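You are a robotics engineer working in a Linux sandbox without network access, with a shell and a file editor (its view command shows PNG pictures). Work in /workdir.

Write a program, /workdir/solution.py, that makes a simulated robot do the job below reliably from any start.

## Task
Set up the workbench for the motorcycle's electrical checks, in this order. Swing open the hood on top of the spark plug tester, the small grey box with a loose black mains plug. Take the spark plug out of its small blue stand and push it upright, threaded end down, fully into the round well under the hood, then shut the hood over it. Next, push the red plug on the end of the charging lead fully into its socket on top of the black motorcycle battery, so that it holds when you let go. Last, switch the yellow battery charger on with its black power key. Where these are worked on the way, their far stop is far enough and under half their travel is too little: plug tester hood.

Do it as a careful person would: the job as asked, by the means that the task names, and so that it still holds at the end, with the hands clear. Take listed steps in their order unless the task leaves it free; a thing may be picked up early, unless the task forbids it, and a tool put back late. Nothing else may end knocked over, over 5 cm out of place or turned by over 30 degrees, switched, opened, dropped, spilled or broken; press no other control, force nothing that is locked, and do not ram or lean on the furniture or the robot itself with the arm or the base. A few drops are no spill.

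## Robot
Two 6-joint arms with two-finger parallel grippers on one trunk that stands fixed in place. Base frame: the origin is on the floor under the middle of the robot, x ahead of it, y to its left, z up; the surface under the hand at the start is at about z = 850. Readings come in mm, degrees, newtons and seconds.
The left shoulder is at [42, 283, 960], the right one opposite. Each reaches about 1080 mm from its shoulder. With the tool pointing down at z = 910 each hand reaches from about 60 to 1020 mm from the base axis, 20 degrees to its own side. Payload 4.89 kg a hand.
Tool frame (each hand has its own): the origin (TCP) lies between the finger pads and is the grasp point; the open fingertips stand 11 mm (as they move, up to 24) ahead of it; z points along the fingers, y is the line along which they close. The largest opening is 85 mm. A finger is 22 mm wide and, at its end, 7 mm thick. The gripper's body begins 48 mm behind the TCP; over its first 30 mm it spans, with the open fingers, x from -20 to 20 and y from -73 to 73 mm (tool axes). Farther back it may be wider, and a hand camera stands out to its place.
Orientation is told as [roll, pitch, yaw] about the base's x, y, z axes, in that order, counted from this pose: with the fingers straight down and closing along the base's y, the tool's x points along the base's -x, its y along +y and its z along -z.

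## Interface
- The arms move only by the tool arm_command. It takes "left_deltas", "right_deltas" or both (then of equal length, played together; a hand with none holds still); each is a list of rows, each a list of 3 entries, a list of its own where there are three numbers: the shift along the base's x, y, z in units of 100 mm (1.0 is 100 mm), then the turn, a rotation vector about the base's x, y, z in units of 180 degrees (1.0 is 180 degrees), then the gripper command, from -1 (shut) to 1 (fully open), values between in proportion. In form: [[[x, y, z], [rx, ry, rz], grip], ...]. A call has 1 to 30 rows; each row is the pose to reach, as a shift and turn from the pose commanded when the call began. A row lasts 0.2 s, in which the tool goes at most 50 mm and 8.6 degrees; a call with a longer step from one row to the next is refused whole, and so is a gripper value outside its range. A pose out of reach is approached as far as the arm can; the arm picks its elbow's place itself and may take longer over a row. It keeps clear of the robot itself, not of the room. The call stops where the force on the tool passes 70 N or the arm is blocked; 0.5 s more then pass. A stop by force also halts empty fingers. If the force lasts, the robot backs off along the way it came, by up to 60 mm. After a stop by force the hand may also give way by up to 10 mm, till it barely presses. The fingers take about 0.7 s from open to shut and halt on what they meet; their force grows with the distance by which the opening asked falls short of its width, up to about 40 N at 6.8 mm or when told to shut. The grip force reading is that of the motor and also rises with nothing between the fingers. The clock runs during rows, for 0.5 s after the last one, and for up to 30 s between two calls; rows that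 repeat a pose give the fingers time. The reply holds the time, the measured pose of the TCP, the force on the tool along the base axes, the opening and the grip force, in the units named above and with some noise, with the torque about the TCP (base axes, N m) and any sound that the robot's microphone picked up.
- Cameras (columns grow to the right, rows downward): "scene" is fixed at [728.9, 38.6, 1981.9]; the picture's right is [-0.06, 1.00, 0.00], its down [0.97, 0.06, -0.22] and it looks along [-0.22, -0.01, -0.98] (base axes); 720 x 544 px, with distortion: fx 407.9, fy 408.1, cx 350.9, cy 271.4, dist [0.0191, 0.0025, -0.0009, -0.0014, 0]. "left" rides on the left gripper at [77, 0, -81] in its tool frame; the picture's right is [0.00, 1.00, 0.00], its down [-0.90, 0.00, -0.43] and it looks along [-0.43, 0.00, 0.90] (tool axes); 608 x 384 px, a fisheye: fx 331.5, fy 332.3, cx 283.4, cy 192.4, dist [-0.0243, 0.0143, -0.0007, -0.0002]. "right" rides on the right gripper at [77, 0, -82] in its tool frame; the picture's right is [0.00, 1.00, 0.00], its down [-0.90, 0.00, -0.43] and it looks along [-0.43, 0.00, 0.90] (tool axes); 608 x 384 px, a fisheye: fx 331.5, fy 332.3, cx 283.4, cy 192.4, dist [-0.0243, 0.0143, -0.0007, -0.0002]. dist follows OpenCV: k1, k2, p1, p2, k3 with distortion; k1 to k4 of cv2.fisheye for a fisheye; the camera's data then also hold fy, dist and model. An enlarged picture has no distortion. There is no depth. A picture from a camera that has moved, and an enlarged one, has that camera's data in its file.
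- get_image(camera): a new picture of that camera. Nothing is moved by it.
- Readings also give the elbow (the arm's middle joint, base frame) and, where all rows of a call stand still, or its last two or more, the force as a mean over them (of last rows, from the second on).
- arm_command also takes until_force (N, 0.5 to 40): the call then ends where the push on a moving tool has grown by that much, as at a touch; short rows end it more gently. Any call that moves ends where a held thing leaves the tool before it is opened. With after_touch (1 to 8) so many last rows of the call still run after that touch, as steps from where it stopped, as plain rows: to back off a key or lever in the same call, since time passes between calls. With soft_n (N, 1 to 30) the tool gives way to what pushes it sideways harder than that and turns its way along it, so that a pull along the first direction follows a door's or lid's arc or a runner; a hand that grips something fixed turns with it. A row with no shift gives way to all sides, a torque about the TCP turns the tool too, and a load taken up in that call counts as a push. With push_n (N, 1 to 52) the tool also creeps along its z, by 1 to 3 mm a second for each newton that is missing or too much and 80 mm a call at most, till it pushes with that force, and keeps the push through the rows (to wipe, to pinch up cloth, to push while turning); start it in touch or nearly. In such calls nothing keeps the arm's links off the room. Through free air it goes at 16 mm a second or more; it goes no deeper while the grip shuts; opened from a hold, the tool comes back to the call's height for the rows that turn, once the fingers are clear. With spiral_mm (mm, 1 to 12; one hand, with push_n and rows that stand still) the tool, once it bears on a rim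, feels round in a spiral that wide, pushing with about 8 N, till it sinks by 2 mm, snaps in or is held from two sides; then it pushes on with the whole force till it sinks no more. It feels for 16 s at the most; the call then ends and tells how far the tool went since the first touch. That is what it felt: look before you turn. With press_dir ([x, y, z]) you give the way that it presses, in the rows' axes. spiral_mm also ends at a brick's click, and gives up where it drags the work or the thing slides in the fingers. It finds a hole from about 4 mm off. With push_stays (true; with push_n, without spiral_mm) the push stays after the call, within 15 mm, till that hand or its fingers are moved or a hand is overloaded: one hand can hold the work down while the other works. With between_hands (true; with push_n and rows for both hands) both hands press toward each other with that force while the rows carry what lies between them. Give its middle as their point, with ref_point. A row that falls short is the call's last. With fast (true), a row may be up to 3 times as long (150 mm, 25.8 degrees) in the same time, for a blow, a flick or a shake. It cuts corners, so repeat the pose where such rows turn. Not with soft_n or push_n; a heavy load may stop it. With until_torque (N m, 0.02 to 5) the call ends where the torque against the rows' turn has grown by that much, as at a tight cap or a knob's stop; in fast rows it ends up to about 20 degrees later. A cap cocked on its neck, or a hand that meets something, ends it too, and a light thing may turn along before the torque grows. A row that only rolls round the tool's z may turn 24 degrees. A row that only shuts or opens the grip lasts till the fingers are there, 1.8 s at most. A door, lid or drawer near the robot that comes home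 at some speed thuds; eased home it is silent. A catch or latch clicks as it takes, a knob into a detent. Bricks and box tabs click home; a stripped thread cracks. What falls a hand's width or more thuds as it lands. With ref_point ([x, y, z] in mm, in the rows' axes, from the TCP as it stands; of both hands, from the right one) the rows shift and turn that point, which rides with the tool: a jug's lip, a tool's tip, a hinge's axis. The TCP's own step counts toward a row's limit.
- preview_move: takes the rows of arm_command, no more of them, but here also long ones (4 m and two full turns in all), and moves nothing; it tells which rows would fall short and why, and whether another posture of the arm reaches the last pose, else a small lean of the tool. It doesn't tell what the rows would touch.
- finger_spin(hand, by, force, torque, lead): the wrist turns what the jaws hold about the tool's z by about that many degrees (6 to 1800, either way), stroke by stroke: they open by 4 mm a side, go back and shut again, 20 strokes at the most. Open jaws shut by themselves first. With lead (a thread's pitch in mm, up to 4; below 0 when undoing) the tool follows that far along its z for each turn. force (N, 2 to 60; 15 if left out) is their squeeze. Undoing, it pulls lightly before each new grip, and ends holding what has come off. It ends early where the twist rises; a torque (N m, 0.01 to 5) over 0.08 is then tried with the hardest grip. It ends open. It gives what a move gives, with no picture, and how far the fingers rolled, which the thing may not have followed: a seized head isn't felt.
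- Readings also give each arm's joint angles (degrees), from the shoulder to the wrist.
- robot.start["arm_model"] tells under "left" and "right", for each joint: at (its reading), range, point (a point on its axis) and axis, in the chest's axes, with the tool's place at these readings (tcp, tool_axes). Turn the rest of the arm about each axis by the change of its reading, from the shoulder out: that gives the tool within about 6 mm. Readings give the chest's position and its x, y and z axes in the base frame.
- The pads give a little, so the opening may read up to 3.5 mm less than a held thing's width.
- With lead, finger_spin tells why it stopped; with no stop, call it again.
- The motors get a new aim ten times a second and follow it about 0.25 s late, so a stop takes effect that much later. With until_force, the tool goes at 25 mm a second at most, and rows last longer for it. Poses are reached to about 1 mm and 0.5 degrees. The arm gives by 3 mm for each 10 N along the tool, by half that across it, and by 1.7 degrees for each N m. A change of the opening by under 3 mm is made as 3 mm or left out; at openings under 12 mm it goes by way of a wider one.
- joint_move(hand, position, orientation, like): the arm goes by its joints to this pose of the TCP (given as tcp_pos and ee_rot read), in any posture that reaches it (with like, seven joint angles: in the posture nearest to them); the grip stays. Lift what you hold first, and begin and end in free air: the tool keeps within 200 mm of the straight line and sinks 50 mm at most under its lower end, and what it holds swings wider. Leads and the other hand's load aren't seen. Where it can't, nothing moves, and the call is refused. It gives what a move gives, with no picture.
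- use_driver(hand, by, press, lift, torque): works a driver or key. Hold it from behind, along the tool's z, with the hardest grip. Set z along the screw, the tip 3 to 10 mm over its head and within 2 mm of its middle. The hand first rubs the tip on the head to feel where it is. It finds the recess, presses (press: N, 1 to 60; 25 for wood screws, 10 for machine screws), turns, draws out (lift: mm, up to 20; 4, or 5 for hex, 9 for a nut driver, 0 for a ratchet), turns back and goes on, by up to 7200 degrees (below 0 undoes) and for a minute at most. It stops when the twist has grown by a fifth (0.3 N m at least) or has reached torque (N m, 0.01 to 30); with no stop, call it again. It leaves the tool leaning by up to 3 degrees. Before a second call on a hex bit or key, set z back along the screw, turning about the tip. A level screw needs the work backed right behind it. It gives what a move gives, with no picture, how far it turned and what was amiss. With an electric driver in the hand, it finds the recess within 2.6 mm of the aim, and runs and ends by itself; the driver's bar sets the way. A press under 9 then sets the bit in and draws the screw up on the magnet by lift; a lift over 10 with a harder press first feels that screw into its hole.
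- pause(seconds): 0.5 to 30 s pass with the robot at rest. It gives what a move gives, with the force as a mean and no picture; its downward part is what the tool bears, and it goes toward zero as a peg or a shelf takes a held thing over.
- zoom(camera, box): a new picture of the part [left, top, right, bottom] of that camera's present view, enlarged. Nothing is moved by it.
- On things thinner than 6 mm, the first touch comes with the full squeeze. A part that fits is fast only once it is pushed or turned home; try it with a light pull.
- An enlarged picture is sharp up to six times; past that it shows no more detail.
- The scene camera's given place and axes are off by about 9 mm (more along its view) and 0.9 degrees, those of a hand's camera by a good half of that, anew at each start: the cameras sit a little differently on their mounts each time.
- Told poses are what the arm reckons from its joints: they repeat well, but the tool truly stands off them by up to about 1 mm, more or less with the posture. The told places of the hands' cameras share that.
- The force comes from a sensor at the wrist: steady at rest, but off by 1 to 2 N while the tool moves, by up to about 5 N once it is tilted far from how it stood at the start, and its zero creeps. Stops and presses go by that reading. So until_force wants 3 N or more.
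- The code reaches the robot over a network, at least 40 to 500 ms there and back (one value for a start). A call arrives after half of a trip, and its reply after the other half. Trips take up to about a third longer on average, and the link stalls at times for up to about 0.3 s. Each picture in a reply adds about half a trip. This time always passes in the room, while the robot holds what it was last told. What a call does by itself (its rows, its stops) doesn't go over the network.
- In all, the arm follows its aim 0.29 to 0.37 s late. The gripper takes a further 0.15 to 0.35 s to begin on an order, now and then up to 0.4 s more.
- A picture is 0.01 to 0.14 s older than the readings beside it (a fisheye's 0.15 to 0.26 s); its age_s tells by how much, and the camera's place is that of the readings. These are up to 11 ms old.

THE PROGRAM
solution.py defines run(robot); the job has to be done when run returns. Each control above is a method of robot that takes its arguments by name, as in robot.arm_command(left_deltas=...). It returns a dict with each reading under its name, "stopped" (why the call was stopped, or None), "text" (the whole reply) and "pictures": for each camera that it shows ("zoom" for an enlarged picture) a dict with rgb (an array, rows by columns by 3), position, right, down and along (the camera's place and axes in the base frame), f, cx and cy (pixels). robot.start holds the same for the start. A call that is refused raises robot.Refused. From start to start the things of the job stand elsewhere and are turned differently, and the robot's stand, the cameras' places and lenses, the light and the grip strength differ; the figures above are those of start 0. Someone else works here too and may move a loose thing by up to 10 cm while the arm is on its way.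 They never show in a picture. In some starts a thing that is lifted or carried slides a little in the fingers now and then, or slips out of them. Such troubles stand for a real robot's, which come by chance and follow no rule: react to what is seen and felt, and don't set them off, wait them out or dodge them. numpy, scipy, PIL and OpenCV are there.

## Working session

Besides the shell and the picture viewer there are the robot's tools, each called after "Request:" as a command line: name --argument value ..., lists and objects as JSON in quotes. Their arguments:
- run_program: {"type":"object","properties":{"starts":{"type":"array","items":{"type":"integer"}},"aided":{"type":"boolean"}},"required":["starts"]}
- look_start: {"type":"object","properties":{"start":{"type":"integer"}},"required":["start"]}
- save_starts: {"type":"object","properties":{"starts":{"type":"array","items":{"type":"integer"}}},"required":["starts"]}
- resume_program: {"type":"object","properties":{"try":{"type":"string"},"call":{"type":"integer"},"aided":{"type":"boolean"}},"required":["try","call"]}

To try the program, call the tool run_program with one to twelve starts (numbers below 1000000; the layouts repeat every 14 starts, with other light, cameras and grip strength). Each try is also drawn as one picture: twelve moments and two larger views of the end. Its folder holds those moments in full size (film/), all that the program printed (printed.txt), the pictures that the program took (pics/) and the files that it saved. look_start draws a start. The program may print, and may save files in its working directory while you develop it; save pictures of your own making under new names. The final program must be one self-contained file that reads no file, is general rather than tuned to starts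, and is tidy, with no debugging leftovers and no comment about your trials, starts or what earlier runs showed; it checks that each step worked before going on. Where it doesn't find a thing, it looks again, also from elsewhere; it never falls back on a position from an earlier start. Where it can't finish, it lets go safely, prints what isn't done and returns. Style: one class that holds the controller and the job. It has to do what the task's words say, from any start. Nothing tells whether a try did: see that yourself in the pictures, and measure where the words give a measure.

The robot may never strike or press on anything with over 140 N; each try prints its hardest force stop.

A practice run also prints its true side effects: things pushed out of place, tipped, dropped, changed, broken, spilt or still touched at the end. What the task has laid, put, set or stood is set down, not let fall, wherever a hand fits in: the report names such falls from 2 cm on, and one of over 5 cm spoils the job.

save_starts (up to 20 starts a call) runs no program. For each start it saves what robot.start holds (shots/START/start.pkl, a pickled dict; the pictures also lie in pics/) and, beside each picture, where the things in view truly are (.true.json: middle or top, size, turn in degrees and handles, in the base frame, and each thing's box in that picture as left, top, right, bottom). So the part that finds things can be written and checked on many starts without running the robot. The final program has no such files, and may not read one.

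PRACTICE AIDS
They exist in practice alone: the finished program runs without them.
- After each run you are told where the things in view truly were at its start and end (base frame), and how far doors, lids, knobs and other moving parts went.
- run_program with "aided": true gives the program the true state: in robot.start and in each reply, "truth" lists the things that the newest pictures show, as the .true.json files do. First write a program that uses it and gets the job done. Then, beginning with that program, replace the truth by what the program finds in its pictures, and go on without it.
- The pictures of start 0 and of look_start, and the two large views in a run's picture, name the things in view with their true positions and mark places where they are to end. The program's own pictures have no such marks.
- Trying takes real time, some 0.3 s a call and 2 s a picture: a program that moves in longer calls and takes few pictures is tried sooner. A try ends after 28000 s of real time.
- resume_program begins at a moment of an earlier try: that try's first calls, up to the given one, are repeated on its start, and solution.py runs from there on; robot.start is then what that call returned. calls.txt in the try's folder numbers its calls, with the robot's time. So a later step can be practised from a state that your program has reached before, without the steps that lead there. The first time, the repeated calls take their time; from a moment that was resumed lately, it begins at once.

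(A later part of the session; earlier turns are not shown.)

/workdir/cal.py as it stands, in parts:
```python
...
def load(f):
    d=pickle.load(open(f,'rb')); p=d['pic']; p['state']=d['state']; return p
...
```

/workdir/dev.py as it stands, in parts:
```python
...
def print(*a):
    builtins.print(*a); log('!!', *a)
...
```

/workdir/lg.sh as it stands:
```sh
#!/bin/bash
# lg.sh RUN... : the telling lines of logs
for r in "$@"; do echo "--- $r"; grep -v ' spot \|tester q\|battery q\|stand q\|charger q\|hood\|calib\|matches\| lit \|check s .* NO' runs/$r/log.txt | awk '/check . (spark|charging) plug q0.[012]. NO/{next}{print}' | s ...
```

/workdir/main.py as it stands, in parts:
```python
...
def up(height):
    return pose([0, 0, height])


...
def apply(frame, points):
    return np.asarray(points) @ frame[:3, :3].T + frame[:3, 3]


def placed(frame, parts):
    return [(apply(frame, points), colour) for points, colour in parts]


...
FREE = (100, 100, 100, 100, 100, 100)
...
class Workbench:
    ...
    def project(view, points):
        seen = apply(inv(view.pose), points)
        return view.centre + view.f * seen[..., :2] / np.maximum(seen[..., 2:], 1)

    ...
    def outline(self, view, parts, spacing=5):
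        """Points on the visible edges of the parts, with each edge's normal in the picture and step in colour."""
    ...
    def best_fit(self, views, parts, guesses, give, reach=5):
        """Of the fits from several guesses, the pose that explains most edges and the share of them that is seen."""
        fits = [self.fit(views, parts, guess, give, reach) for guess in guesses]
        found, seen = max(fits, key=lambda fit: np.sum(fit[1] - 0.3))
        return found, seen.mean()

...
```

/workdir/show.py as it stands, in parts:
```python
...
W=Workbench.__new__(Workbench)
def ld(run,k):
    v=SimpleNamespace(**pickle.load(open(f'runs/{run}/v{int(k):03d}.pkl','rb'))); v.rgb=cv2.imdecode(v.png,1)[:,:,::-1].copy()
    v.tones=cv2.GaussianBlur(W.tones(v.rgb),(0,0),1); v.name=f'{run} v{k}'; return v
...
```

Request:
run_program --starts '[21,28,29]' --aided true

```text
start 21: the program ran to its end; ended at 611 s after 359 calls; force stops 0; side effects: none; picture: runs/020_start21/film.png
truly, at the start (base frame, mm): plug tester hood middle [385.0, -50.0, 973.0], turned to -0.0 degrees (shut 0.0, open 80.0); spark plug middle [420.0, 192.0, 896.0], turned -90.0 degrees; plug tester well top [400.0, -50.0, 910.0], turned -90.0 degrees; motorcycle battery middle [714.0, 168.0, 921.0], turned 89.0 degrees; charger power key middle [935.0, 108.0, 924.0], slid to -0.0 (shut 0.0, open 2.0); plug test key middle [310.0, -99.0, 911.0], slid to -0.0 (shut 0.0, open 2.0); spark plug tester middle [364.0, -50.0, 889.0], turned -90.0 degrees; spark plug tester plug middle [440.0, -200.0, 871.0], turned -90.0 degrees; spark plug tester cord middle [391.0, -159.0, 868.0]; sponge middle [530.0, -205.0, 866.0]; copper paste tin middle [525.0, 260.0, 863.0],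 turned -90.0 degrees; wire brush middle [625.0, -110.0, 870.0], turned -90.0 degrees; spark plug stand middle [420.0, 170.0, 861.0], turned -90.0 degrees; radiator cap middle [635.0, 330.0, 856.0], turned -90.0 degrees; bronze bush middle [720.0, 350.0, 890.0], slid to 0.0 (shut 0.0, open 26.0); front sprocket middle [700.0, -70.0, 854.0], turned -90.0 degrees
truly, at the end (base frame, mm): plug tester hood middle [489.0, -50.0, 975.0], turned to 80.0 degrees (shut 0.0, open 80.0); spark plug middle [388.0, 133.0, 858.0], turned 91.0 degrees; plug tester well top [400.0, -50.0, 910.0], turned -90.0 degrees; motorcycle battery middle [714.0, 168.0, 921.0], turned 89.0 degrees; charger power key middle [935.0, 108.0, 924.0], slid to -0.0 (shut 0.0, open 2.0); measuring jug middle [530.0, -570.0, 922.0], turned -90.0 degrees; lid middle [540.0, -750.0, 1065.0], turned 180.0 degrees; bronze bush middle [720.0, 350.0, 890.0], slid to 0.0 (shut 0.0, open 26.0); brake disc middle [570.0, -370.0, 852.0], turned -90.0 degrees; press ram middle [910.0, 390.0, 1045.0], slid to 0.0 (shut 0.0, open 36.0); radiator cap middle [635.0, 330.0, 856.0], turned -90.0 degrees; red workshop rag middle [600.0, 554.0, 855.0], its own corners [[470.0, 679.0, 853.0], [472.0, 432.0, 855.0], [729.0, 432.0, 853.0], [730.0, 680.0, 854.0]], 97% lying open; copper paste tin middle [525.0, 260.0, 863.0], turned -90.0 degrees; suspension rocker middle [720.0, 350.0, 864.0], turned -90.0 degrees; press lever middle [986.0, 340.0, 1190.0], turned to 0.0 degrees (shut 0.0, open 114.0); M10 hex bolt middle [670.0, -564.0, 858.0], turned -10.0 degrees
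truly, parts that move: plug tester hood turns from 0 (shut) to 80 (open) degrees: -0 at the start, -0 to 80 on the way, 80 at the end; charger power key slides from 0 (shut) to 2 (open) mm: -0 at the start, -0 to -0 on the way, -0 at the end; plug test key slides from 0 (shut) to 2 (open) mm: -0 at the start, -0 to -0 on the way, -0 at the end; bronze bush slides from 0 (shut) to 26 (open) mm: 0 at the start, 0 to 0 on the way, 0 at the end; press ram slides from 0 (shut) to 36 (open) mm: 0 at the start, 0 to 0 on the way, 0 at the end; press lever turns from 0 (shut) to 114 (open) degrees: 0 at the start, 0 to 0 on the way, 0 at the end; bath timer dial turns from 0 (shut) to 90 (open) degrees: 0 at the start, 0 to 0 on the way, 0 at the end; bath start key slides from 0 (shut) to 2 (open) mm: -0 at the start, -0 to -0 on the way, -0 at the end
Could not push the spark plug into the well: it slipped out of the fingers
Could not push the spark plug into the well: something is in the way
Could not push the spark plug into the well: something is in the way
Could not push the spark plug into the well: something is in the way
Could not push the spark plug into the well: something is in the way
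Not done: push the spark plug into the well; shut the tester's hood; push the charging plug into the battery; switch the charger on

start 28: the program ran to its end; ended at 595 s after 370 calls; force stops 0; side effects: none; picture: runs/020_start28/film.png
truly, at the start (base frame, mm): plug tester hood middle [385.0, -50.0, 973.0], turned to -0.0 degrees (shut 0.0, open 80.0); spark plug middle [420.0, 192.0, 896.0], turned -90.0 degrees; plug tester well top [400.0, -50.0, 910.0], turned -90.0 degrees; motorcycle battery middle [682.0, 155.0, 921.0], turned -85.0 degrees; charger power key middle [935.0, 108.0, 924.0], slid to -0.0 (shut 0.0, open 2.0); plug test key middle [310.0, -99.0, 911.0], slid to -0.0 (shut 0.0, open 2.0); copper paste tin middle [525.0, 260.0, 863.0], turned -90.0 degrees; spark plug tester middle [364.0, -50.0, 889.0], turned -90.0 degrees; spark plug stand middle [420.0, 170.0, 861.0], turned -90.0 degrees; spark plug tester plug middle [440.0, -200.0, 871.0], turned -90.0 degrees; spark plug tester cord middle [391.0, -159.0, 868.0]; radiator cap middle [635.0, 330.0, 856.0], turned -90.0 degrees; bronze bush middle [720.0, 350.0, 890.0], slid to 0.0 (shut 0.0, open 26.0)
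truly, at the end (base frame, mm): plug tester hood middle [385.0, -50.0, 973.0], turned to -0.0 degrees (shut 0.0, open 80.0); spark plug middle [398.0, -50.0, 951.0], turned -98.0 degrees; plug tester well top [400.0, -50.0, 910.0], turned -90.0 degrees; motorcycle battery middle [682.0, 155.0, 921.0], turned -85.0 degrees; charger power key middle [935.0, 108.0, 924.0], slid to -0.0 (shut 0.0, open 2.0); measuring jug middle [530.0, -570.0, 922.0], turned -90.0 degrees; lid middle [540.0, -750.0, 1065.0], turned 180.0 degrees; charging plug middle [683.0, 155.0, 993.0], turned -110.0 degrees; bronze bush middle [720.0, 350.0, 890.0], slid to 0.0 (shut 0.0, open 26.0); brake disc middle [570.0, -370.0, 852.0], turned -90.0 degrees; press ram middle [910.0, 390.0, 1045.0], slid to 0.0 (shut 0.0, open 36.0); radiator cap middle [635.0, 330.0, 856.0], turned -90.0 degrees; red workshop rag middle [600.0, 554.0, 855.0], its own corners [[470.0, 679.0, 853.0], [472.0, 432.0, 855.0], [729.0, 432.0, 853.0], [730.0, 680.0, 854.0]], 97% lying open; copper paste tin middle [525.0, 260.0, 863.0], turned -90.0 degrees; suspension rocker middle [720.0, 350.0, 864.0], turned -90.0 degrees; press lever middle [986.0, 340.0, 1190.0], turned to 0.0 degrees (shut 0.0, open 114.0)
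truly, parts that move: plug tester hood turns from 0 (shut) to 80 (open) degrees: -0 at the start, -0 to 80 on the way, -0 at the end; charger power key slides from 0 (shut) to 2 (open) mm: -0 at the start, -0 to 1.5 on the way, -0 at the end; plug test key slides from 0 (shut) to 2 (open) mm: -0 at the start, -0 to -0 on the way, -0 at the end; bronze bush slides from 0 (shut) to 26 (open) mm: 0 at the start, 0 to 0 on the way, 0 at the end; press ram slides from 0 (shut) to 36 (open) mm: 0 at the start, 0 to 0 on the way, 0 at the end; press lever turns from 0 (shut) to 114 (open) degrees: 0 at the start, 0 to 0 on the way, 0 at the end; bath timer dial turns from 0 (shut) to 90 (open) degrees: 0 at the start, 0 to 0 on the way, 0 at the end; bath start key slides from 0 (shut) to 2 (open) mm: -0 at the start, -0 to -0 on the way, -0 at the end
Could not push the spark plug into the well: it slipped out of the fingers
Could not push the charging plug into the battery: it slipped out of the fingers
The workbench is set up.

start 29: the program ran to its end; ended at 585 s after 391 calls; force stops 0; side effects: none; picture: runs/020_start29/film.png
truly, at the start (base frame, mm): plug tester hood middle [385.0, -50.0, 973.0], turned to -0.0 degrees (shut 0.0, open 80.0); spark plug middle [420.0, 193.0, 896.0], turned -90.0 degrees; plug tester well top [400.0, -50.0, 910.0], turned -90.0 degrees; motorcycle battery middle [684.0, 176.0, 921.0], turned 89.0 degrees; charger power key middle [935.0, 108.0, 924.0], slid to -0.0 (shut 0.0, open 2.0); plug test key middle [310.0, -99.0, 911.0], slid to -0.0 (shut 0.0, open 2.0); spark plug tester middle [364.0, -50.0, 889.0], turned -90.0 degrees; copper paste tin middle [525.0, 260.0, 863.0], turned -90.0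 degrees; spark plug tester cord middle [391.0, -159.0, 868.0]; spark plug tester plug middle [440.0, -200.0, 871.0], turned -90.0 degrees; spark plug stand middle [420.0, 170.0, 861.0], turned -90.0 degrees; radiator cap middle [635.0, 330.0, 856.0], turned -90.0 degrees; spanner middle [580.0, 120.0, 854.0], turned -90.0 degrees; bronze bush middle [720.0, 350.0, 890.0], slid to 0.0 (shut 0.0, open 26.0); sponge middle [530.0, -205.0, 866.0]
truly, at the end (base frame, mm): plug tester hood middle [489.0, -51.0, 975.0], turned to 80.0 degrees (shut 0.0, open 80.0); spark plug middle [372.0, 192.0, 858.0], turned -149.0 degrees; plug tester well top [400.0, -50.0, 910.0], turned -90.0 degrees; motorcycle battery middle [684.0, 176.0, 921.0], turned 89.0 degrees; charger power key middle [935.0, 108.0, 924.0], slid to -0.0 (shut 0.0, open 2.0); measuring jug middle [530.0, -570.0, 922.0], turned -90.0 degrees; lid middle [540.0, -750.0, 1065.0], turned -180.0 degrees; bronze bush middle [720.0, 350.0, 890.0], slid to 0.0 (shut 0.0, open 26.0); brake disc middle [570.0, -370.0, 852.0], turned -90.0 degrees; press ram middle [910.0, 390.0, 1045.0], slid to 0.0 (shut 0.0, open 36.0); radiator cap middle [635.0, 330.0, 856.0], turned -90.0 degrees; red workshop rag middle [600.0, 554.0, 855.0], its own corners [[470.0, 679.0, 853.0], [472.0, 432.0, 855.0], [729.0, 433.0, 853.0], [730.0, 680.0, 854.0]], 97% lying open; copper paste tin middle [525.0, 260.0, 863.0], turned -90.0 degrees; suspension rocker middle [720.0, 350.0, 864.0], turned -90.0 degrees; press lever middle [986.0, 340.0, 1190.0], turned to 0.0 degrees (shut 0.0, open 114.0); M10 hex bolt middle [670.0, -563.0, 858.0], turned -10.0 degrees
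truly, parts that move: plug tester hood turns from 0 (shut) to 80 (open) degrees: -0 at the start, -0 to 80 on the way, 80 at the end; charger power key slides from 0 (shut) to 2 (open) mm: -0 at the start, -0 to -0 on the way, -0 at the end; plug test key slides from 0 (shut) to 2 (open) mm: -0 at the start, -0 to -0 on the way, -0 at the end; bronze bush slides from 0 (shut) to 26 (open) mm: 0 at the start, 0 to 0 on the way, 0 at the end; press ram slides from 0 (shut) to 36 (open) mm: 0 at the start, 0 to 0 on the way, 0 at the end; press lever turns from 0 (shut) to 114 (open) degrees: 0 at the start, 0 to 0 on the way, 0 at the end; bath timer dial turns from 0 (shut) to 90 (open) degrees: 0 at the start, 0 to 0 on the way, 0 at the end; bath start key slides from 0 (shut) to 2 (open) mm: -0 at the start, -0 to -0 on the way, -0 at the end
Could not push the spark plug into the well: it slipped out of the fingers
Could not push the spark plug into the well: something is in the way
Could not push the spark plug into the well: something is in the way
Could not push the spark plug into the well: something is in the way
Could not push the spark plug into the well: something is in the way
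Not done: push the spark plug into the well; shut the tester's hood; push the charging plug into the battery; switch the charger on
```

```bash
cd /workdir && N=36 ./lg.sh 020_start21 020_start28 020_start29 | grep -v 'check s'
```

```text
--- 020_start21
== #0 find the things on the bench
== #92 push the spark plug into the well
 v35 #110 check l spark plug q0.82 [420. 191.6 855. ] [-0.4 -0.1 0. ] err [-0.1 -0.4 -0. ] tilt 0
 v37 #118 measure spark plug q0.80 [419.9 191.8 855.2] [-14.6 0. 0. ] tilt 0 err [-0.1 -0.2 0.2] tilt 0 -90.0
 choose left [414.9 191.8 917.7] [ 0.4 -15. 0. ] clear 20.6
 v38 #125 check l spark plug q0.71 [420. 191.9 855.2] [-14.4 -0.1 0.1] err [-0.1 -0.1 0.2] tilt 0
 choose left [ 395.2 -50.6 1005.3] [ -0. -14.9 -0.1] clear 8.9
 #131 l [ 360.1 -10.7 1014.9] [ 0.3 -14.9 0.2] F [-0.6 -0.3 -0.9] w 38.8 heard: thud
DROP spark plug row 9 11 [368.1 18.3 165. ]
!! Could not push the spark plug into the well: it slipped out of the fingers
 v46 #160 check r spark plug q0.33 NO [349.9 -83.5 869.3] [-134.7 45.6 -18.4] err [ -48.4 -245.3 38.6] tilt 95
 v50 #168 check r spark plug q0.60 NO [299.9 22.5 859.2] [-88.3 84.9 -2.7] err [ -85. -151.2 4.9] tilt 95
 v61 #194 check l spark plug q0.64 [386.5 92.9 870.2] [ 6.5 86.3 -85.9] err [-3.2 0.9 12.4] tilt 95
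 v63 #200 check l spark plug q0.65 [386.2 92.7 867.3] [-165.1 86.7 103. ] err [-3.2 0.6 8.8] tilt 95
 v65 #208 measure spark plug q0.59 [388.3 91.6 860.9] [177.2 -37.4 95.7] tilt 95 err [-0.2 -0.5 -0.4] tilt 95 91.0
 choose left [385. 151. 876.] [86.2 34.3 -9. ] clear -6.8
 v66 #215 check l spark plug q0.65 [388.5 91.8 860.9] [177.5 -37.4 95.8] err [-0.2 -0.3 -0.4] tilt 95
 #217 l [385.9 151.3 895.4] [-9.3 34.4 86. ] F [-1.6 1.5 3.3] w 33.5 h
!! Could not push the spark plug into the well: something is in the way
 v74 #244 check l spark plug q0.64 [385.9 92.9 866.9] [-166. 87.7 102. ] err [-3.5 0.9 8.6] tilt 95
 v76 #252 measure spark plug q0.55 [389. 91.6 858.7] [176.9 -47.1 95.8] tilt 94 err [ 0.2 -0.5 -2.1] tilt 95 91.0
 choose left [393.7 150.9 873.8] [101.3 32.4 20.5] clear -6.3
 v77 #259 check l spark plug q0.57 [387.8 91.7 858.7] [176.3 -47.1 95.9] err [-0.7 -0.4 -2.1] tilt 95
 #261 l [391.8 151.1 903.5] [ 20.6 32.2 101.1] F [-1.2 1.7 3.9] w 34.0 h
!! Could not push the spark plug into the well: something is in the way
 v86 #290 check l spark plug q0.64 [385.7 92.7 868.5] [-170. 83.4 98.2] err [-3.7 0.6 9.8] tilt 95
 v88 #298 measure spark plug q0.58 [388.6 91.4 859.3] [ 12.8 -70.4 -102.8] tilt 94 err [ 0.1 -0.7 -1.7] tilt 95 91.0
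 choose left [389.3 150.8 874.9] [93.3 34.2 5.1] clear -8.3
 v89 #305 check l spark plug q0.61 [387.8 91.7 859.3] [ 12.8 -70.4 -102.9] err [-0.6 -0.4 -1.7] tilt 95
 #307 l [388.5 150.6 899.5] [ 4.8 34.1 93.3] F [-1.4 0.8 3.2] w 34.0 h
!! Could not push the spark plug into the well: something is in the way
 v97 #334 check l spark plug q0.65 [385.4 92.5 867.8] [-166.2 85.7 101.9] err [-4. 0.4 9.2] tilt 95
 v99 #342 measure spark plug q0.56 [388.2 92.1 860.5] [-179.2 0.6 94.3] tilt 94 err [-0.3 0. -0.6] tilt 95 91.0
 choose left [396.2 154.3 871.6] [118.5 41.8 41.1] clear -7.3
 v100 #353 check l spark plug q0.62 [388.4 91.8 860.5] [-179.1 0.6 94.3] err [-0.2 -0.3 -0.6] tilt 95
--- 020_start28
== #0 find the things on the bench
== #92 push the spark plug into the well
 v35 #110 check l spark plug q0.88 [420.2 192.9 855. ] [ 0.7 -0.1 0.1] err [ 0.2 0.8 -0. ] tilt 0
 v37 #118 measure spark plug q0.83 [420.1 192.4 855.4] [-28.4 0. 0. ] tilt 0 err [0.1 0.4 0.4] tilt 0 -90.0
 choose left [415.1 192.3 917.9] [ 1.6 -15. 0. ] clear 20.8
 v38 #125 check l spark plug q0.72 [420.3 192.7 855.4] [-28. -0.1 0.1] err [0.2 0.7 0.4] tilt 0
 choose left [ 394.9 -50. 1004.9] [ 0. -15.1 0.2] clear 8.1
DROP spark plug row 5 11 [399.5 134.7 164. ]
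!! Could not push the spark plug into the well: it slipped out of the fingers
 v44 #152 check l spark plug q0.85 [420.3 192.2 855. ] [-0.9 -0.1 0.1] err [ 0.3 0.1 -0. ] tilt 0
 v46 #160 measure spark plug q0.83 [420.5 192.1 856.1] [75.2 0. 0. ] tilt 0 err [0.5 0.1 1.1] tilt 0 -98.0
 choose left [415.5 192. 918.6] [ 0.2 -15. -0. ] clear 21.4
 v47 #167 check l spark plug q0.66 [420.4 191.7 856.1] [74.4 -0.1 -0.1] err [ 0.3 -0.3 1.1] tilt 0
 choose left [ 395.1 -49.9 1004.9] [ 0. -15.1 0.1] clear 8.8
 v48 #176 check l spark plug q0.99 [364.9 -10.2 952.6] [76.5 0.4 -0.2] err [-0.1 0.1 1.6] tilt 0
 hold [98, 98, 98, 47, 30, 25] [0. 0.3 0.4] before err [ 0.1 -0.3 1.3] tilt 0
 #183 l [395.9 -50.8 974.1] [ 0.5 -15. 0.2] F [0.5 0.7 1.6] w 12.1 
 #184 l [396.2 -51.2 973.9] [ 0.5 -15.3 0.3] F [-0.9 2.2 14.6] w 12.1 PUSH 
 v53 #198 check l spark plug q0.78 [400.3 -50.1 911.9] [-29.6 0. 0.3] err [-0.8 0.7 1.9] tilt 0
== #230 push the charging plug into the battery
 v65 #246 check l charging plug q0.89 [750. 35.2 851.4] [-1.3 -0.5 0. ] err [-0.1 0.2 1.4] tilt 0
 v67 #254 measure charging plug q0.82 [750.1 35.6 851.1] [-1.2 0. 0. ] tilt 0 err [0.1 0.6 1.1] tilt 0 -90.0
 choose left [739.3 25.2 887.1] [ 43.8 -50. 0. ] clear 20.3
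 v68 #266 check l charging plug q0.73 [750.2 35.1 851.1] [-7.6 0. 0. ] err [0.2 0.1 1.1] tilt 0
 choose left [ 671.5 144.9 1038.4] [ 43.7 -49.6 0.4] clear 1.2
DROP charging plug row 14 15 [618.5 149.7 218. ]
!! Could not push the charging plug into the battery: it slipped out of the fingers
 v73 #287 check l charging plug q0.97 [702.4 109.3 984.1] [ 0.4 44.5 -15. ] err [-0.4 1.3 0.4] tilt 46
 v75 #293 check l charging plug q0.82 [705.8 109.4 981.6] [-85.9 -14. -31.4] err [0.4 1.1 0. ] tilt 46
 v77 #301 measure charging plug q0.88 [703.3 109.1 983.9] [-42. 23.5 -39.7] tilt 45 err [0.2 1.1 0.5] tilt 46 -110.0
 choose left [ 715.6 121.2 1018.9] [ 6. -7.5 -18.1] clear 9.5
 v78 #307 check l charging plug q0.90 [702.6 109.1 983.9] [-43.5 23.6 -39.8] err [-0.5 0.9 0.4] tilt 46
 choose left [ 666.9 153.9 1038.7] [ 5.9 -49.6 -0. ] clear 1.7
 v79 #317 check l charging plug q0.97 [ 643.5 191.8 1012. ] [-24.9 -0.1 0.1] err [-0.5 0.8 -0. ] tilt 1
 hold [97, 97, 97, 47, 30, 20] [ 0.1 -0.1 0.2] before err [-0.6 0.8 -0.2] tilt 1
--- 020_start29
== #0 find the things on the bench
== #92 push the spark plug into the well
 v35 #110 check l spark plug q0.91 [421. 192.6 855. ] [-1.1 -0.1 0.1] err [ 0.9 -0.5 -0. ] tilt 0
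 v37 #118 measure spark plug q0.76 [421. 192.7 854.5] [32. 0. 0.] tilt 0 err [ 1. -0.3 -0.5] tilt 0 -90.0
 choose left [416. 192.5 917. ] [ 2. -15. 0.] clear 19.9
 v38 #125 check l spark plug q0.71 [421.6 193.1 854.5] [30.5 -0.1 0.1] err [ 1.5 0. -0.5] tilt 0
 choose left [ 395.1 -50.7 1004.9] [ -0.1 -15.1 0.1] clear 8.1
DROP spark plug row 6 11 [392.2 105.6 164. ]
!! Could not push the spark plug into the well: it slipped out of the fingers
 v46 #158 check l spark plug q0.34 NO [433.4 125.2 858.9] [ 72.9 88.4 -23.1] err [ 57.1 -26. 2. ] tilt 95
 v47 #160 check l spark plug q0.44 NO [385. 140. 890.5] [ 90.2 77.6 -33.2] err [ -9.6 -18.5 39.9] tilt 95
 v54 #178 check l spark plug q0.65 [388.9 157.9 869. ] [ 16. 76.9 -102.3] err [-2.3 2.1 9.1] tilt 95
 v56 #186 measure spark plug q0.56 [390.5 157.7 863.5] [-168.6 -71. 106.7] tilt 95 err [-0.2 2. 1.7] tilt 95 -149.0
 choose left [366.8 212.5 877.6] [124.3 34.7 14.2] clear 4.2
 v57 #198 check l spark plug q0.53 [390.5 156.5 863.5] [-169.3 -71. 106.8] err [0.2 1.1 1.6] tilt 95
 #200 l [367. 211.2 879.2] [ 14.4 35. 124.4] F [ 0.1 -0.2 0.7] w 33.1 
!! Could not push the spark plug into the well: something is in the way
 v65 #228 check l spark plug q0.67 [389. 157.5 867.9] [ -2.3 85.8 -120.7] err [-2.5 1.5 8.4] tilt 95
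 v67 #236 measure spark plug q0.55 [391.1 157.4 862.4] [-153. -7.2 94.4] tilt 94 err [0.2 1.6 1.3] tilt 95 -149.0
 choose left [368.4 215.6 874.3] [139.8 45. 32.2] clear 3.5
 v68 #248 check l spark plug q0.54 [390. 157.3 862.4] [-154.5 -7.2 94.4] err [0.1 2.1 1.3] tilt 95
 #250 l [367.3 215.4 879.8] [ 32.3 45. 139.7] F [-0.3 -0.3 0.8] w 33.1 
!! Could not push the spark plug into the well: something is in the way
 v79 #284 check l spark plug q0.51 NO [395.4 159.6 845.6] [-67.5 79.3 176.9] err [ 5.9 4. -20. ] tilt 95
 v81 #288 check l spark plug q0.31 NO [408.5 151.3 827.6] [133.7 34.1 -4.3] err [ 18.4 -26.3 3.4] tilt 95
 v82 #290 check l spark plug q0.39 NO [391.4 164.3 849.3] [136.4 52. 3.8] err [-2.1 -3.5 16.4] tilt 95
 v87 #304 check l spark plug q0.63 [393.4 159.2 851.8] [-73.6 86.1 168.7] err [ 2.4 3.4 -8.9] tilt 95
 v89 #312 measure spark plug q0.58 [390.9 157.6 862.8] [ 28.7 -14.2 -95.7] tilt 95 err [0.2 1.8 0.9] tilt 95 -149.0
 choose left [372.7 215. 874.3] [134.6 30.7 36.2] clear 0.9
 v90 #325 check l spark plug q0.64 [390.9 156.8 862.8] [ 28.7 -14.2 -95.7] err [0.2 1.1 0.8] tilt 95
 #327 l [372.9 214.3 883.1] [ 36. 30.7 134.7] F [-0.4 -0.6 -0.2] w 33.1 
!! Could not push the spark plug into the well: something is in the way
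 v99 #357 check l spark plug q0.53 NO [395. 159.7 846.5] [-68.6 78.7 176.1] err [ 5.7 4. -19.5] tilt 95
```

```bash
cd /workdir && python show.py 020_start21 50 63 65 66 020_start29 56 57 79 020_start28 68
```

```text
(no output)
```

View /workdir/tmp/a.png

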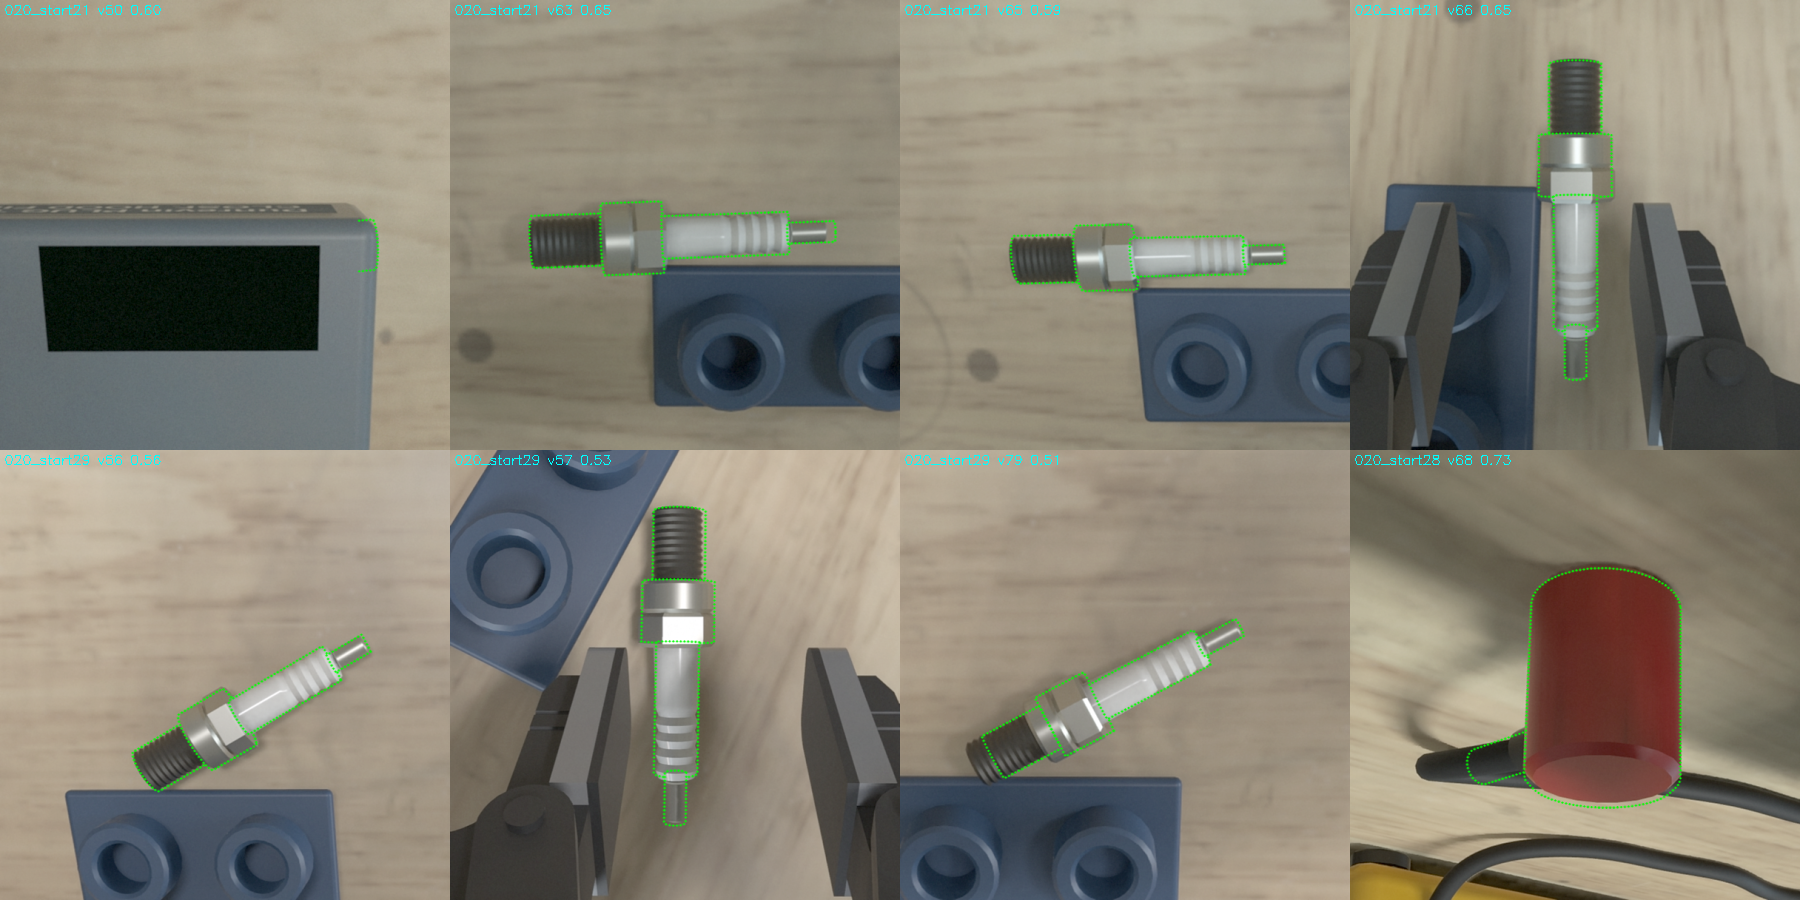

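```bash
cd /workdir && grep 'check s spark' runs/020_start21/log.txt runs/020_start29/log.txt | cut -c1-150 | head -8; python - <<'E'
from show import *
import glob
for run in ('020_start21','020_start29'):
    for f in sorted(glob.glob(f'runs/{run}/v*.pkl')):
        v=pickle.load(open(f,'rb'))
        if len(v['fits'])==20 and 'what' not in v and v['k']>30:
            T=v['T']['spark plug']['centre']
            print(run,v['k'],v['camera'],[(int(x[5]*100),int(norm((apply(x[4],[0,0,41])-T)[:2]))) for x in sorted(v['fits'],key=lambda x:-x[5])[:7]])
E
```

```text
runs/020_start21/log.txt:  v52 #174 check s spark plug q0.33 NO [434.1 193.8 854.9] [-177.8    2.9   -1.9] err [44.1 59.3 37.8] tilt 95
runs/020_start21/log.txt:  v53 #176 check s spark plug q0.25 NO [367.3 451.8 880.3] [-178.1   -0.1   -5.7] err [-20.5 314.8  63.1] tilt 95
runs/020_start21/log.txt:  v54 #178 check s spark plug q0.49 NO [576.2 200.7 855. ] [ 143.    73.8 -126.4] err [187.   27.3  -9.8] tilt 95
runs/020_start21/log.txt:  v55 #180 check s spark plug q0.30 NO [356.6 484.9 866.1] [-44.6  49.4  -0.7] err [ -8.9 330.4  34.8] tilt 95
runs/020_start21/log.txt:  v56 #182 check s spark plug q0.50 NO [592.2 123.5 920.9] [-125.7   74.6  142.9] err [202.5  30.5  54.2] tilt 95
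runs/020_start21/log.txt:  v57 #184 check s spark plug q0.29 NO [433.5 149.5 854.2] [-88.1   1.2   2.9] err [43.5 15.5 37.1] tilt 95
runs/020_start21/log.txt:  v58 #186 check s spark plug q0.30 NO [454.9 154.5 914.6] [45.2 -1.  -0.2] err [66.3 21.1 97.6] tilt 95
runs/020_start21/log.txt:  v59 #188 check s spark plug q0.23 NO [1066.4 -328.6  819. ] [-81.6  -5.4  -1.6] err [ 678.9 -457.7    1.8] tilt 95
020_start21 45 right [(44, 247), (36, 266), (34, 270), (33, 34), (30, 175), (28, 232), (28, 216)]
020_start21 51 scene [(60, 72), (58, 315), (58, 189), (58, 329), (58, 203), (50, 44), (48, 67)]
020_start21 60 left [(71, 1), (47, 17), (45, 193), (37, 147), (32, 154), (30, 220), (29, 144)]
020_start21 62 left [(56, 0), (46, 52), (36, 48), (33, 41), (32, 25), (32, 21), (27, 6)]
020_start21 73 left [(47, 0), (47, 53), (32, 26), (31, 21), (29, 131), (28, 40), (27, 44)]
020_start21 84 left [(50, 53), (48, 0), (33, 40), (32, 25), (31, 47), (28, 17), (28, 19)]
020_start21 96 left [(48, 1), (47, 53), (33, 63), (31, 40), (30, 50), (28, 25), (27, 130)]
020_start29 45 left [(43, 65), (37, 28), (36, 69), (34, 41), (34, 52), (29, 34), (29, 52)]
020_start29 51 scene [(81, 19), (78, 12), (64, 769), (61, 71), (55, 241), (55, 228), (50, 220)]
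020_start29 53 left [(54, 1), (37, 133), (36, 19), (33, 60), (26, 52), (26, 11), (24, 126)]
020_start29 64 left [(47, 1), (43, 68), (43, 60), (39, 20), (35, 36), (33, 17), (30, 14)]
020_start29 75 left [(42, 68), (41, 60), (39, 36), (35, 6), (32, 14), (31, 39), (31, 17)]
020_start29 84 scene [(80, 19), (77, 12), (66, 774), (62, 70), (55, 241), (54, 228), (47, 267)]
020_start29 86 left [(41, 6), (39, 20), (38, 60), (37, 133), (28, 11), (27, 38), (24, 24)]
020_start29 97 left [(45, 67), (42, 6), (40, 60), (39, 36), (39, 20), (33, 15), (32, 40)]
```

```bash
cd /workdir && cat > t10.py <<'E'
from show import *
import glob
for run in ('020_start21','020_start29'):
    for f in sorted(glob.glob(f'runs/{run}/v*.pkl')):
        k=int(f[-7:-4]); v=ld(run,k)
        if getattr(v,'what','')!='spark plug' or len(v.fits)!=25: continue
        T=np.array(v.T['spark plug']['centre']); px=W.project(v,T[None])[0]
        inside=(px>0).all() and (px<v.size).all()
        G=[x[1] for x in v.fits]; parts=v.fits[0][0]; out=[]
        for reach,again in ((5,0),(10,0),(10,1),(16,1)):
            p,q=W.best_fit([v],parts,G,FREE,reach)
            if again: p,q=W.best_fit([v],parts,[p@up(d) for d in (-6,0,6)],FREE,5)
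            n=len(W.outline(v,placed(p,parts))[0])
            out.append(f'{q:.2f}/{norm(apply(p,[0,0,41])-T):3.0f}/{n}')
        if inside or max(float(o[:4]) for o in out)>0.4: print(run[-2:],k,v.camera[0],inside,*out)
E
python t10.py
```

```text
21 46 r False 0.33/253/73 0.42/256/75 0.40/257/82 0.35/249/69
21 47 r False 0.23/265/146 0.23/270/162 0.23/269/168 0.45/256/89
21 49 r True 0.28/ 52/243 0.28/ 50/237 0.28/ 51/243 0.29/ 68/164
21 50 r False 0.60/174/23 0.38/188/187 0.36/198/181 0.37/190/173
21 52 s True 0.33/ 83/142 0.30/ 90/141 0.37/ 92/136 0.31/ 66/133
21 54 s False 0.49/189/188 0.49/187/181 0.48/188/186 0.51/187/170
21 56 s False 0.50/212/192 0.51/209/190 0.53/199/188 0.53/197/186
21 57 s True 0.29/ 59/142 0.31/ 69/144 0.33/ 74/144 0.34/ 83/136
21 58 s True 0.30/120/140 0.35/130/153 0.30/132/151 0.39/157/136
21 61 l True 0.64/ 13/230 0.63/  3/220 0.61/  6/221 0.60/ 11/211
21 63 l True 0.65/  9/233 0.63/ 11/233 0.63/ 11/235 0.63/ 11/234
21 74 l True 0.64/  9/233 0.64/  8/231 0.63/  9/231 0.63/ 10/233
21 85 l True 0.13/ 51/143 0.24/ 52/151 0.24/ 52/152 0.25/ 41/159
21 86 l True 0.64/ 11/234 0.63/  8/248 0.63/ 11/235 0.62/ 11/235
21 97 l True 0.65/ 10/233 0.65/ 10/233 0.65/ 10/232 0.65/ 10/232
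29 46 l True 0.34/ 63/125 0.32/ 64/131 0.31/ 63/124 0.31/ 64/117
29 47 l True 0.44/ 45/210 0.53/  7/174 0.60/ 20/175 0.62/ 15/186
29 48 l True 0.20/ 81/160 0.23/ 69/140 0.25/ 72/147 0.26/ 84/159
29 49 l True 0.16/ 58/171 0.20/ 74/173 0.20/ 86/171 0.19/ 55/126
29 50 l True 0.19/ 48/129 0.21/ 65/114 0.20/ 68/116 0.28/ 50/154
29 52 s True 0.63/ 19/217 0.62/ 18/200 0.63/ 18/200 0.67/ 37/188
29 54 l True 0.65/ 10/239 0.69/  1/230 0.66/  9/236 0.67/  9/237
29 65 l True 0.67/  9/236 0.67/  7/233 0.65/  9/237 0.65/  9/236
29 76 l True 0.18/ 73/128 0.18/ 89/101 0.21/ 95/113 0.22/100/110
29 77 l True 0.12/ 56/160 0.17/ 78/102 0.19/ 77/103 0.18/ 72/81
29 78 l True 0.23/ 32/189 0.26/ 43/210 0.23/ 44/217 0.23/165/140
29 79 l True 0.51/ 21/229 0.67/  2/227 0.64/  9/234 0.67/  9/234
29 80 l True 0.28/ 55/225 0.36/ 26/134 0.37/ 39/131 0.50/ 29/119
29 81 l True 0.31/ 32/149 0.24/ 44/146 0.23/ 43/148 0.49/140/101
29 82 l True 0.39/ 17/168 0.63/  4/194 0.64/  3/195 0.65/  1/193
29 83 l True 0.23/ 55/130 0.19/ 54/136 0.23/ 53/133 0.22/ 61/123
29 85 s True 0.65/ 19/211 0.62/ 18/196 0.62/ 18/195 0.61/ 18/195
29 87 l True 0.63/ 10/226 0.68/  9/233 0.70/  9/234 0.69/  9/234
29 98 l True 0.19/ 72/145 0.21/ 89/102 0.23/100/115 0.21/126/110
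29 99 l True 0.53/ 21/222 0.69/  1/226 0.66/ 10/237 0.66/  9/236
29 100 l True 0.14/ 55/162 0.23/ 76/89 0.22/ 71/77 0.24/ 84/101
29 101 l True 0.23/ 40/158 0.27/ 40/201 0.27/ 38/198 0.23/166/141
29 102 l True 0.60/ 11/199 0.64/  6/191 0.59/  6/190 0.64/  1/189
```

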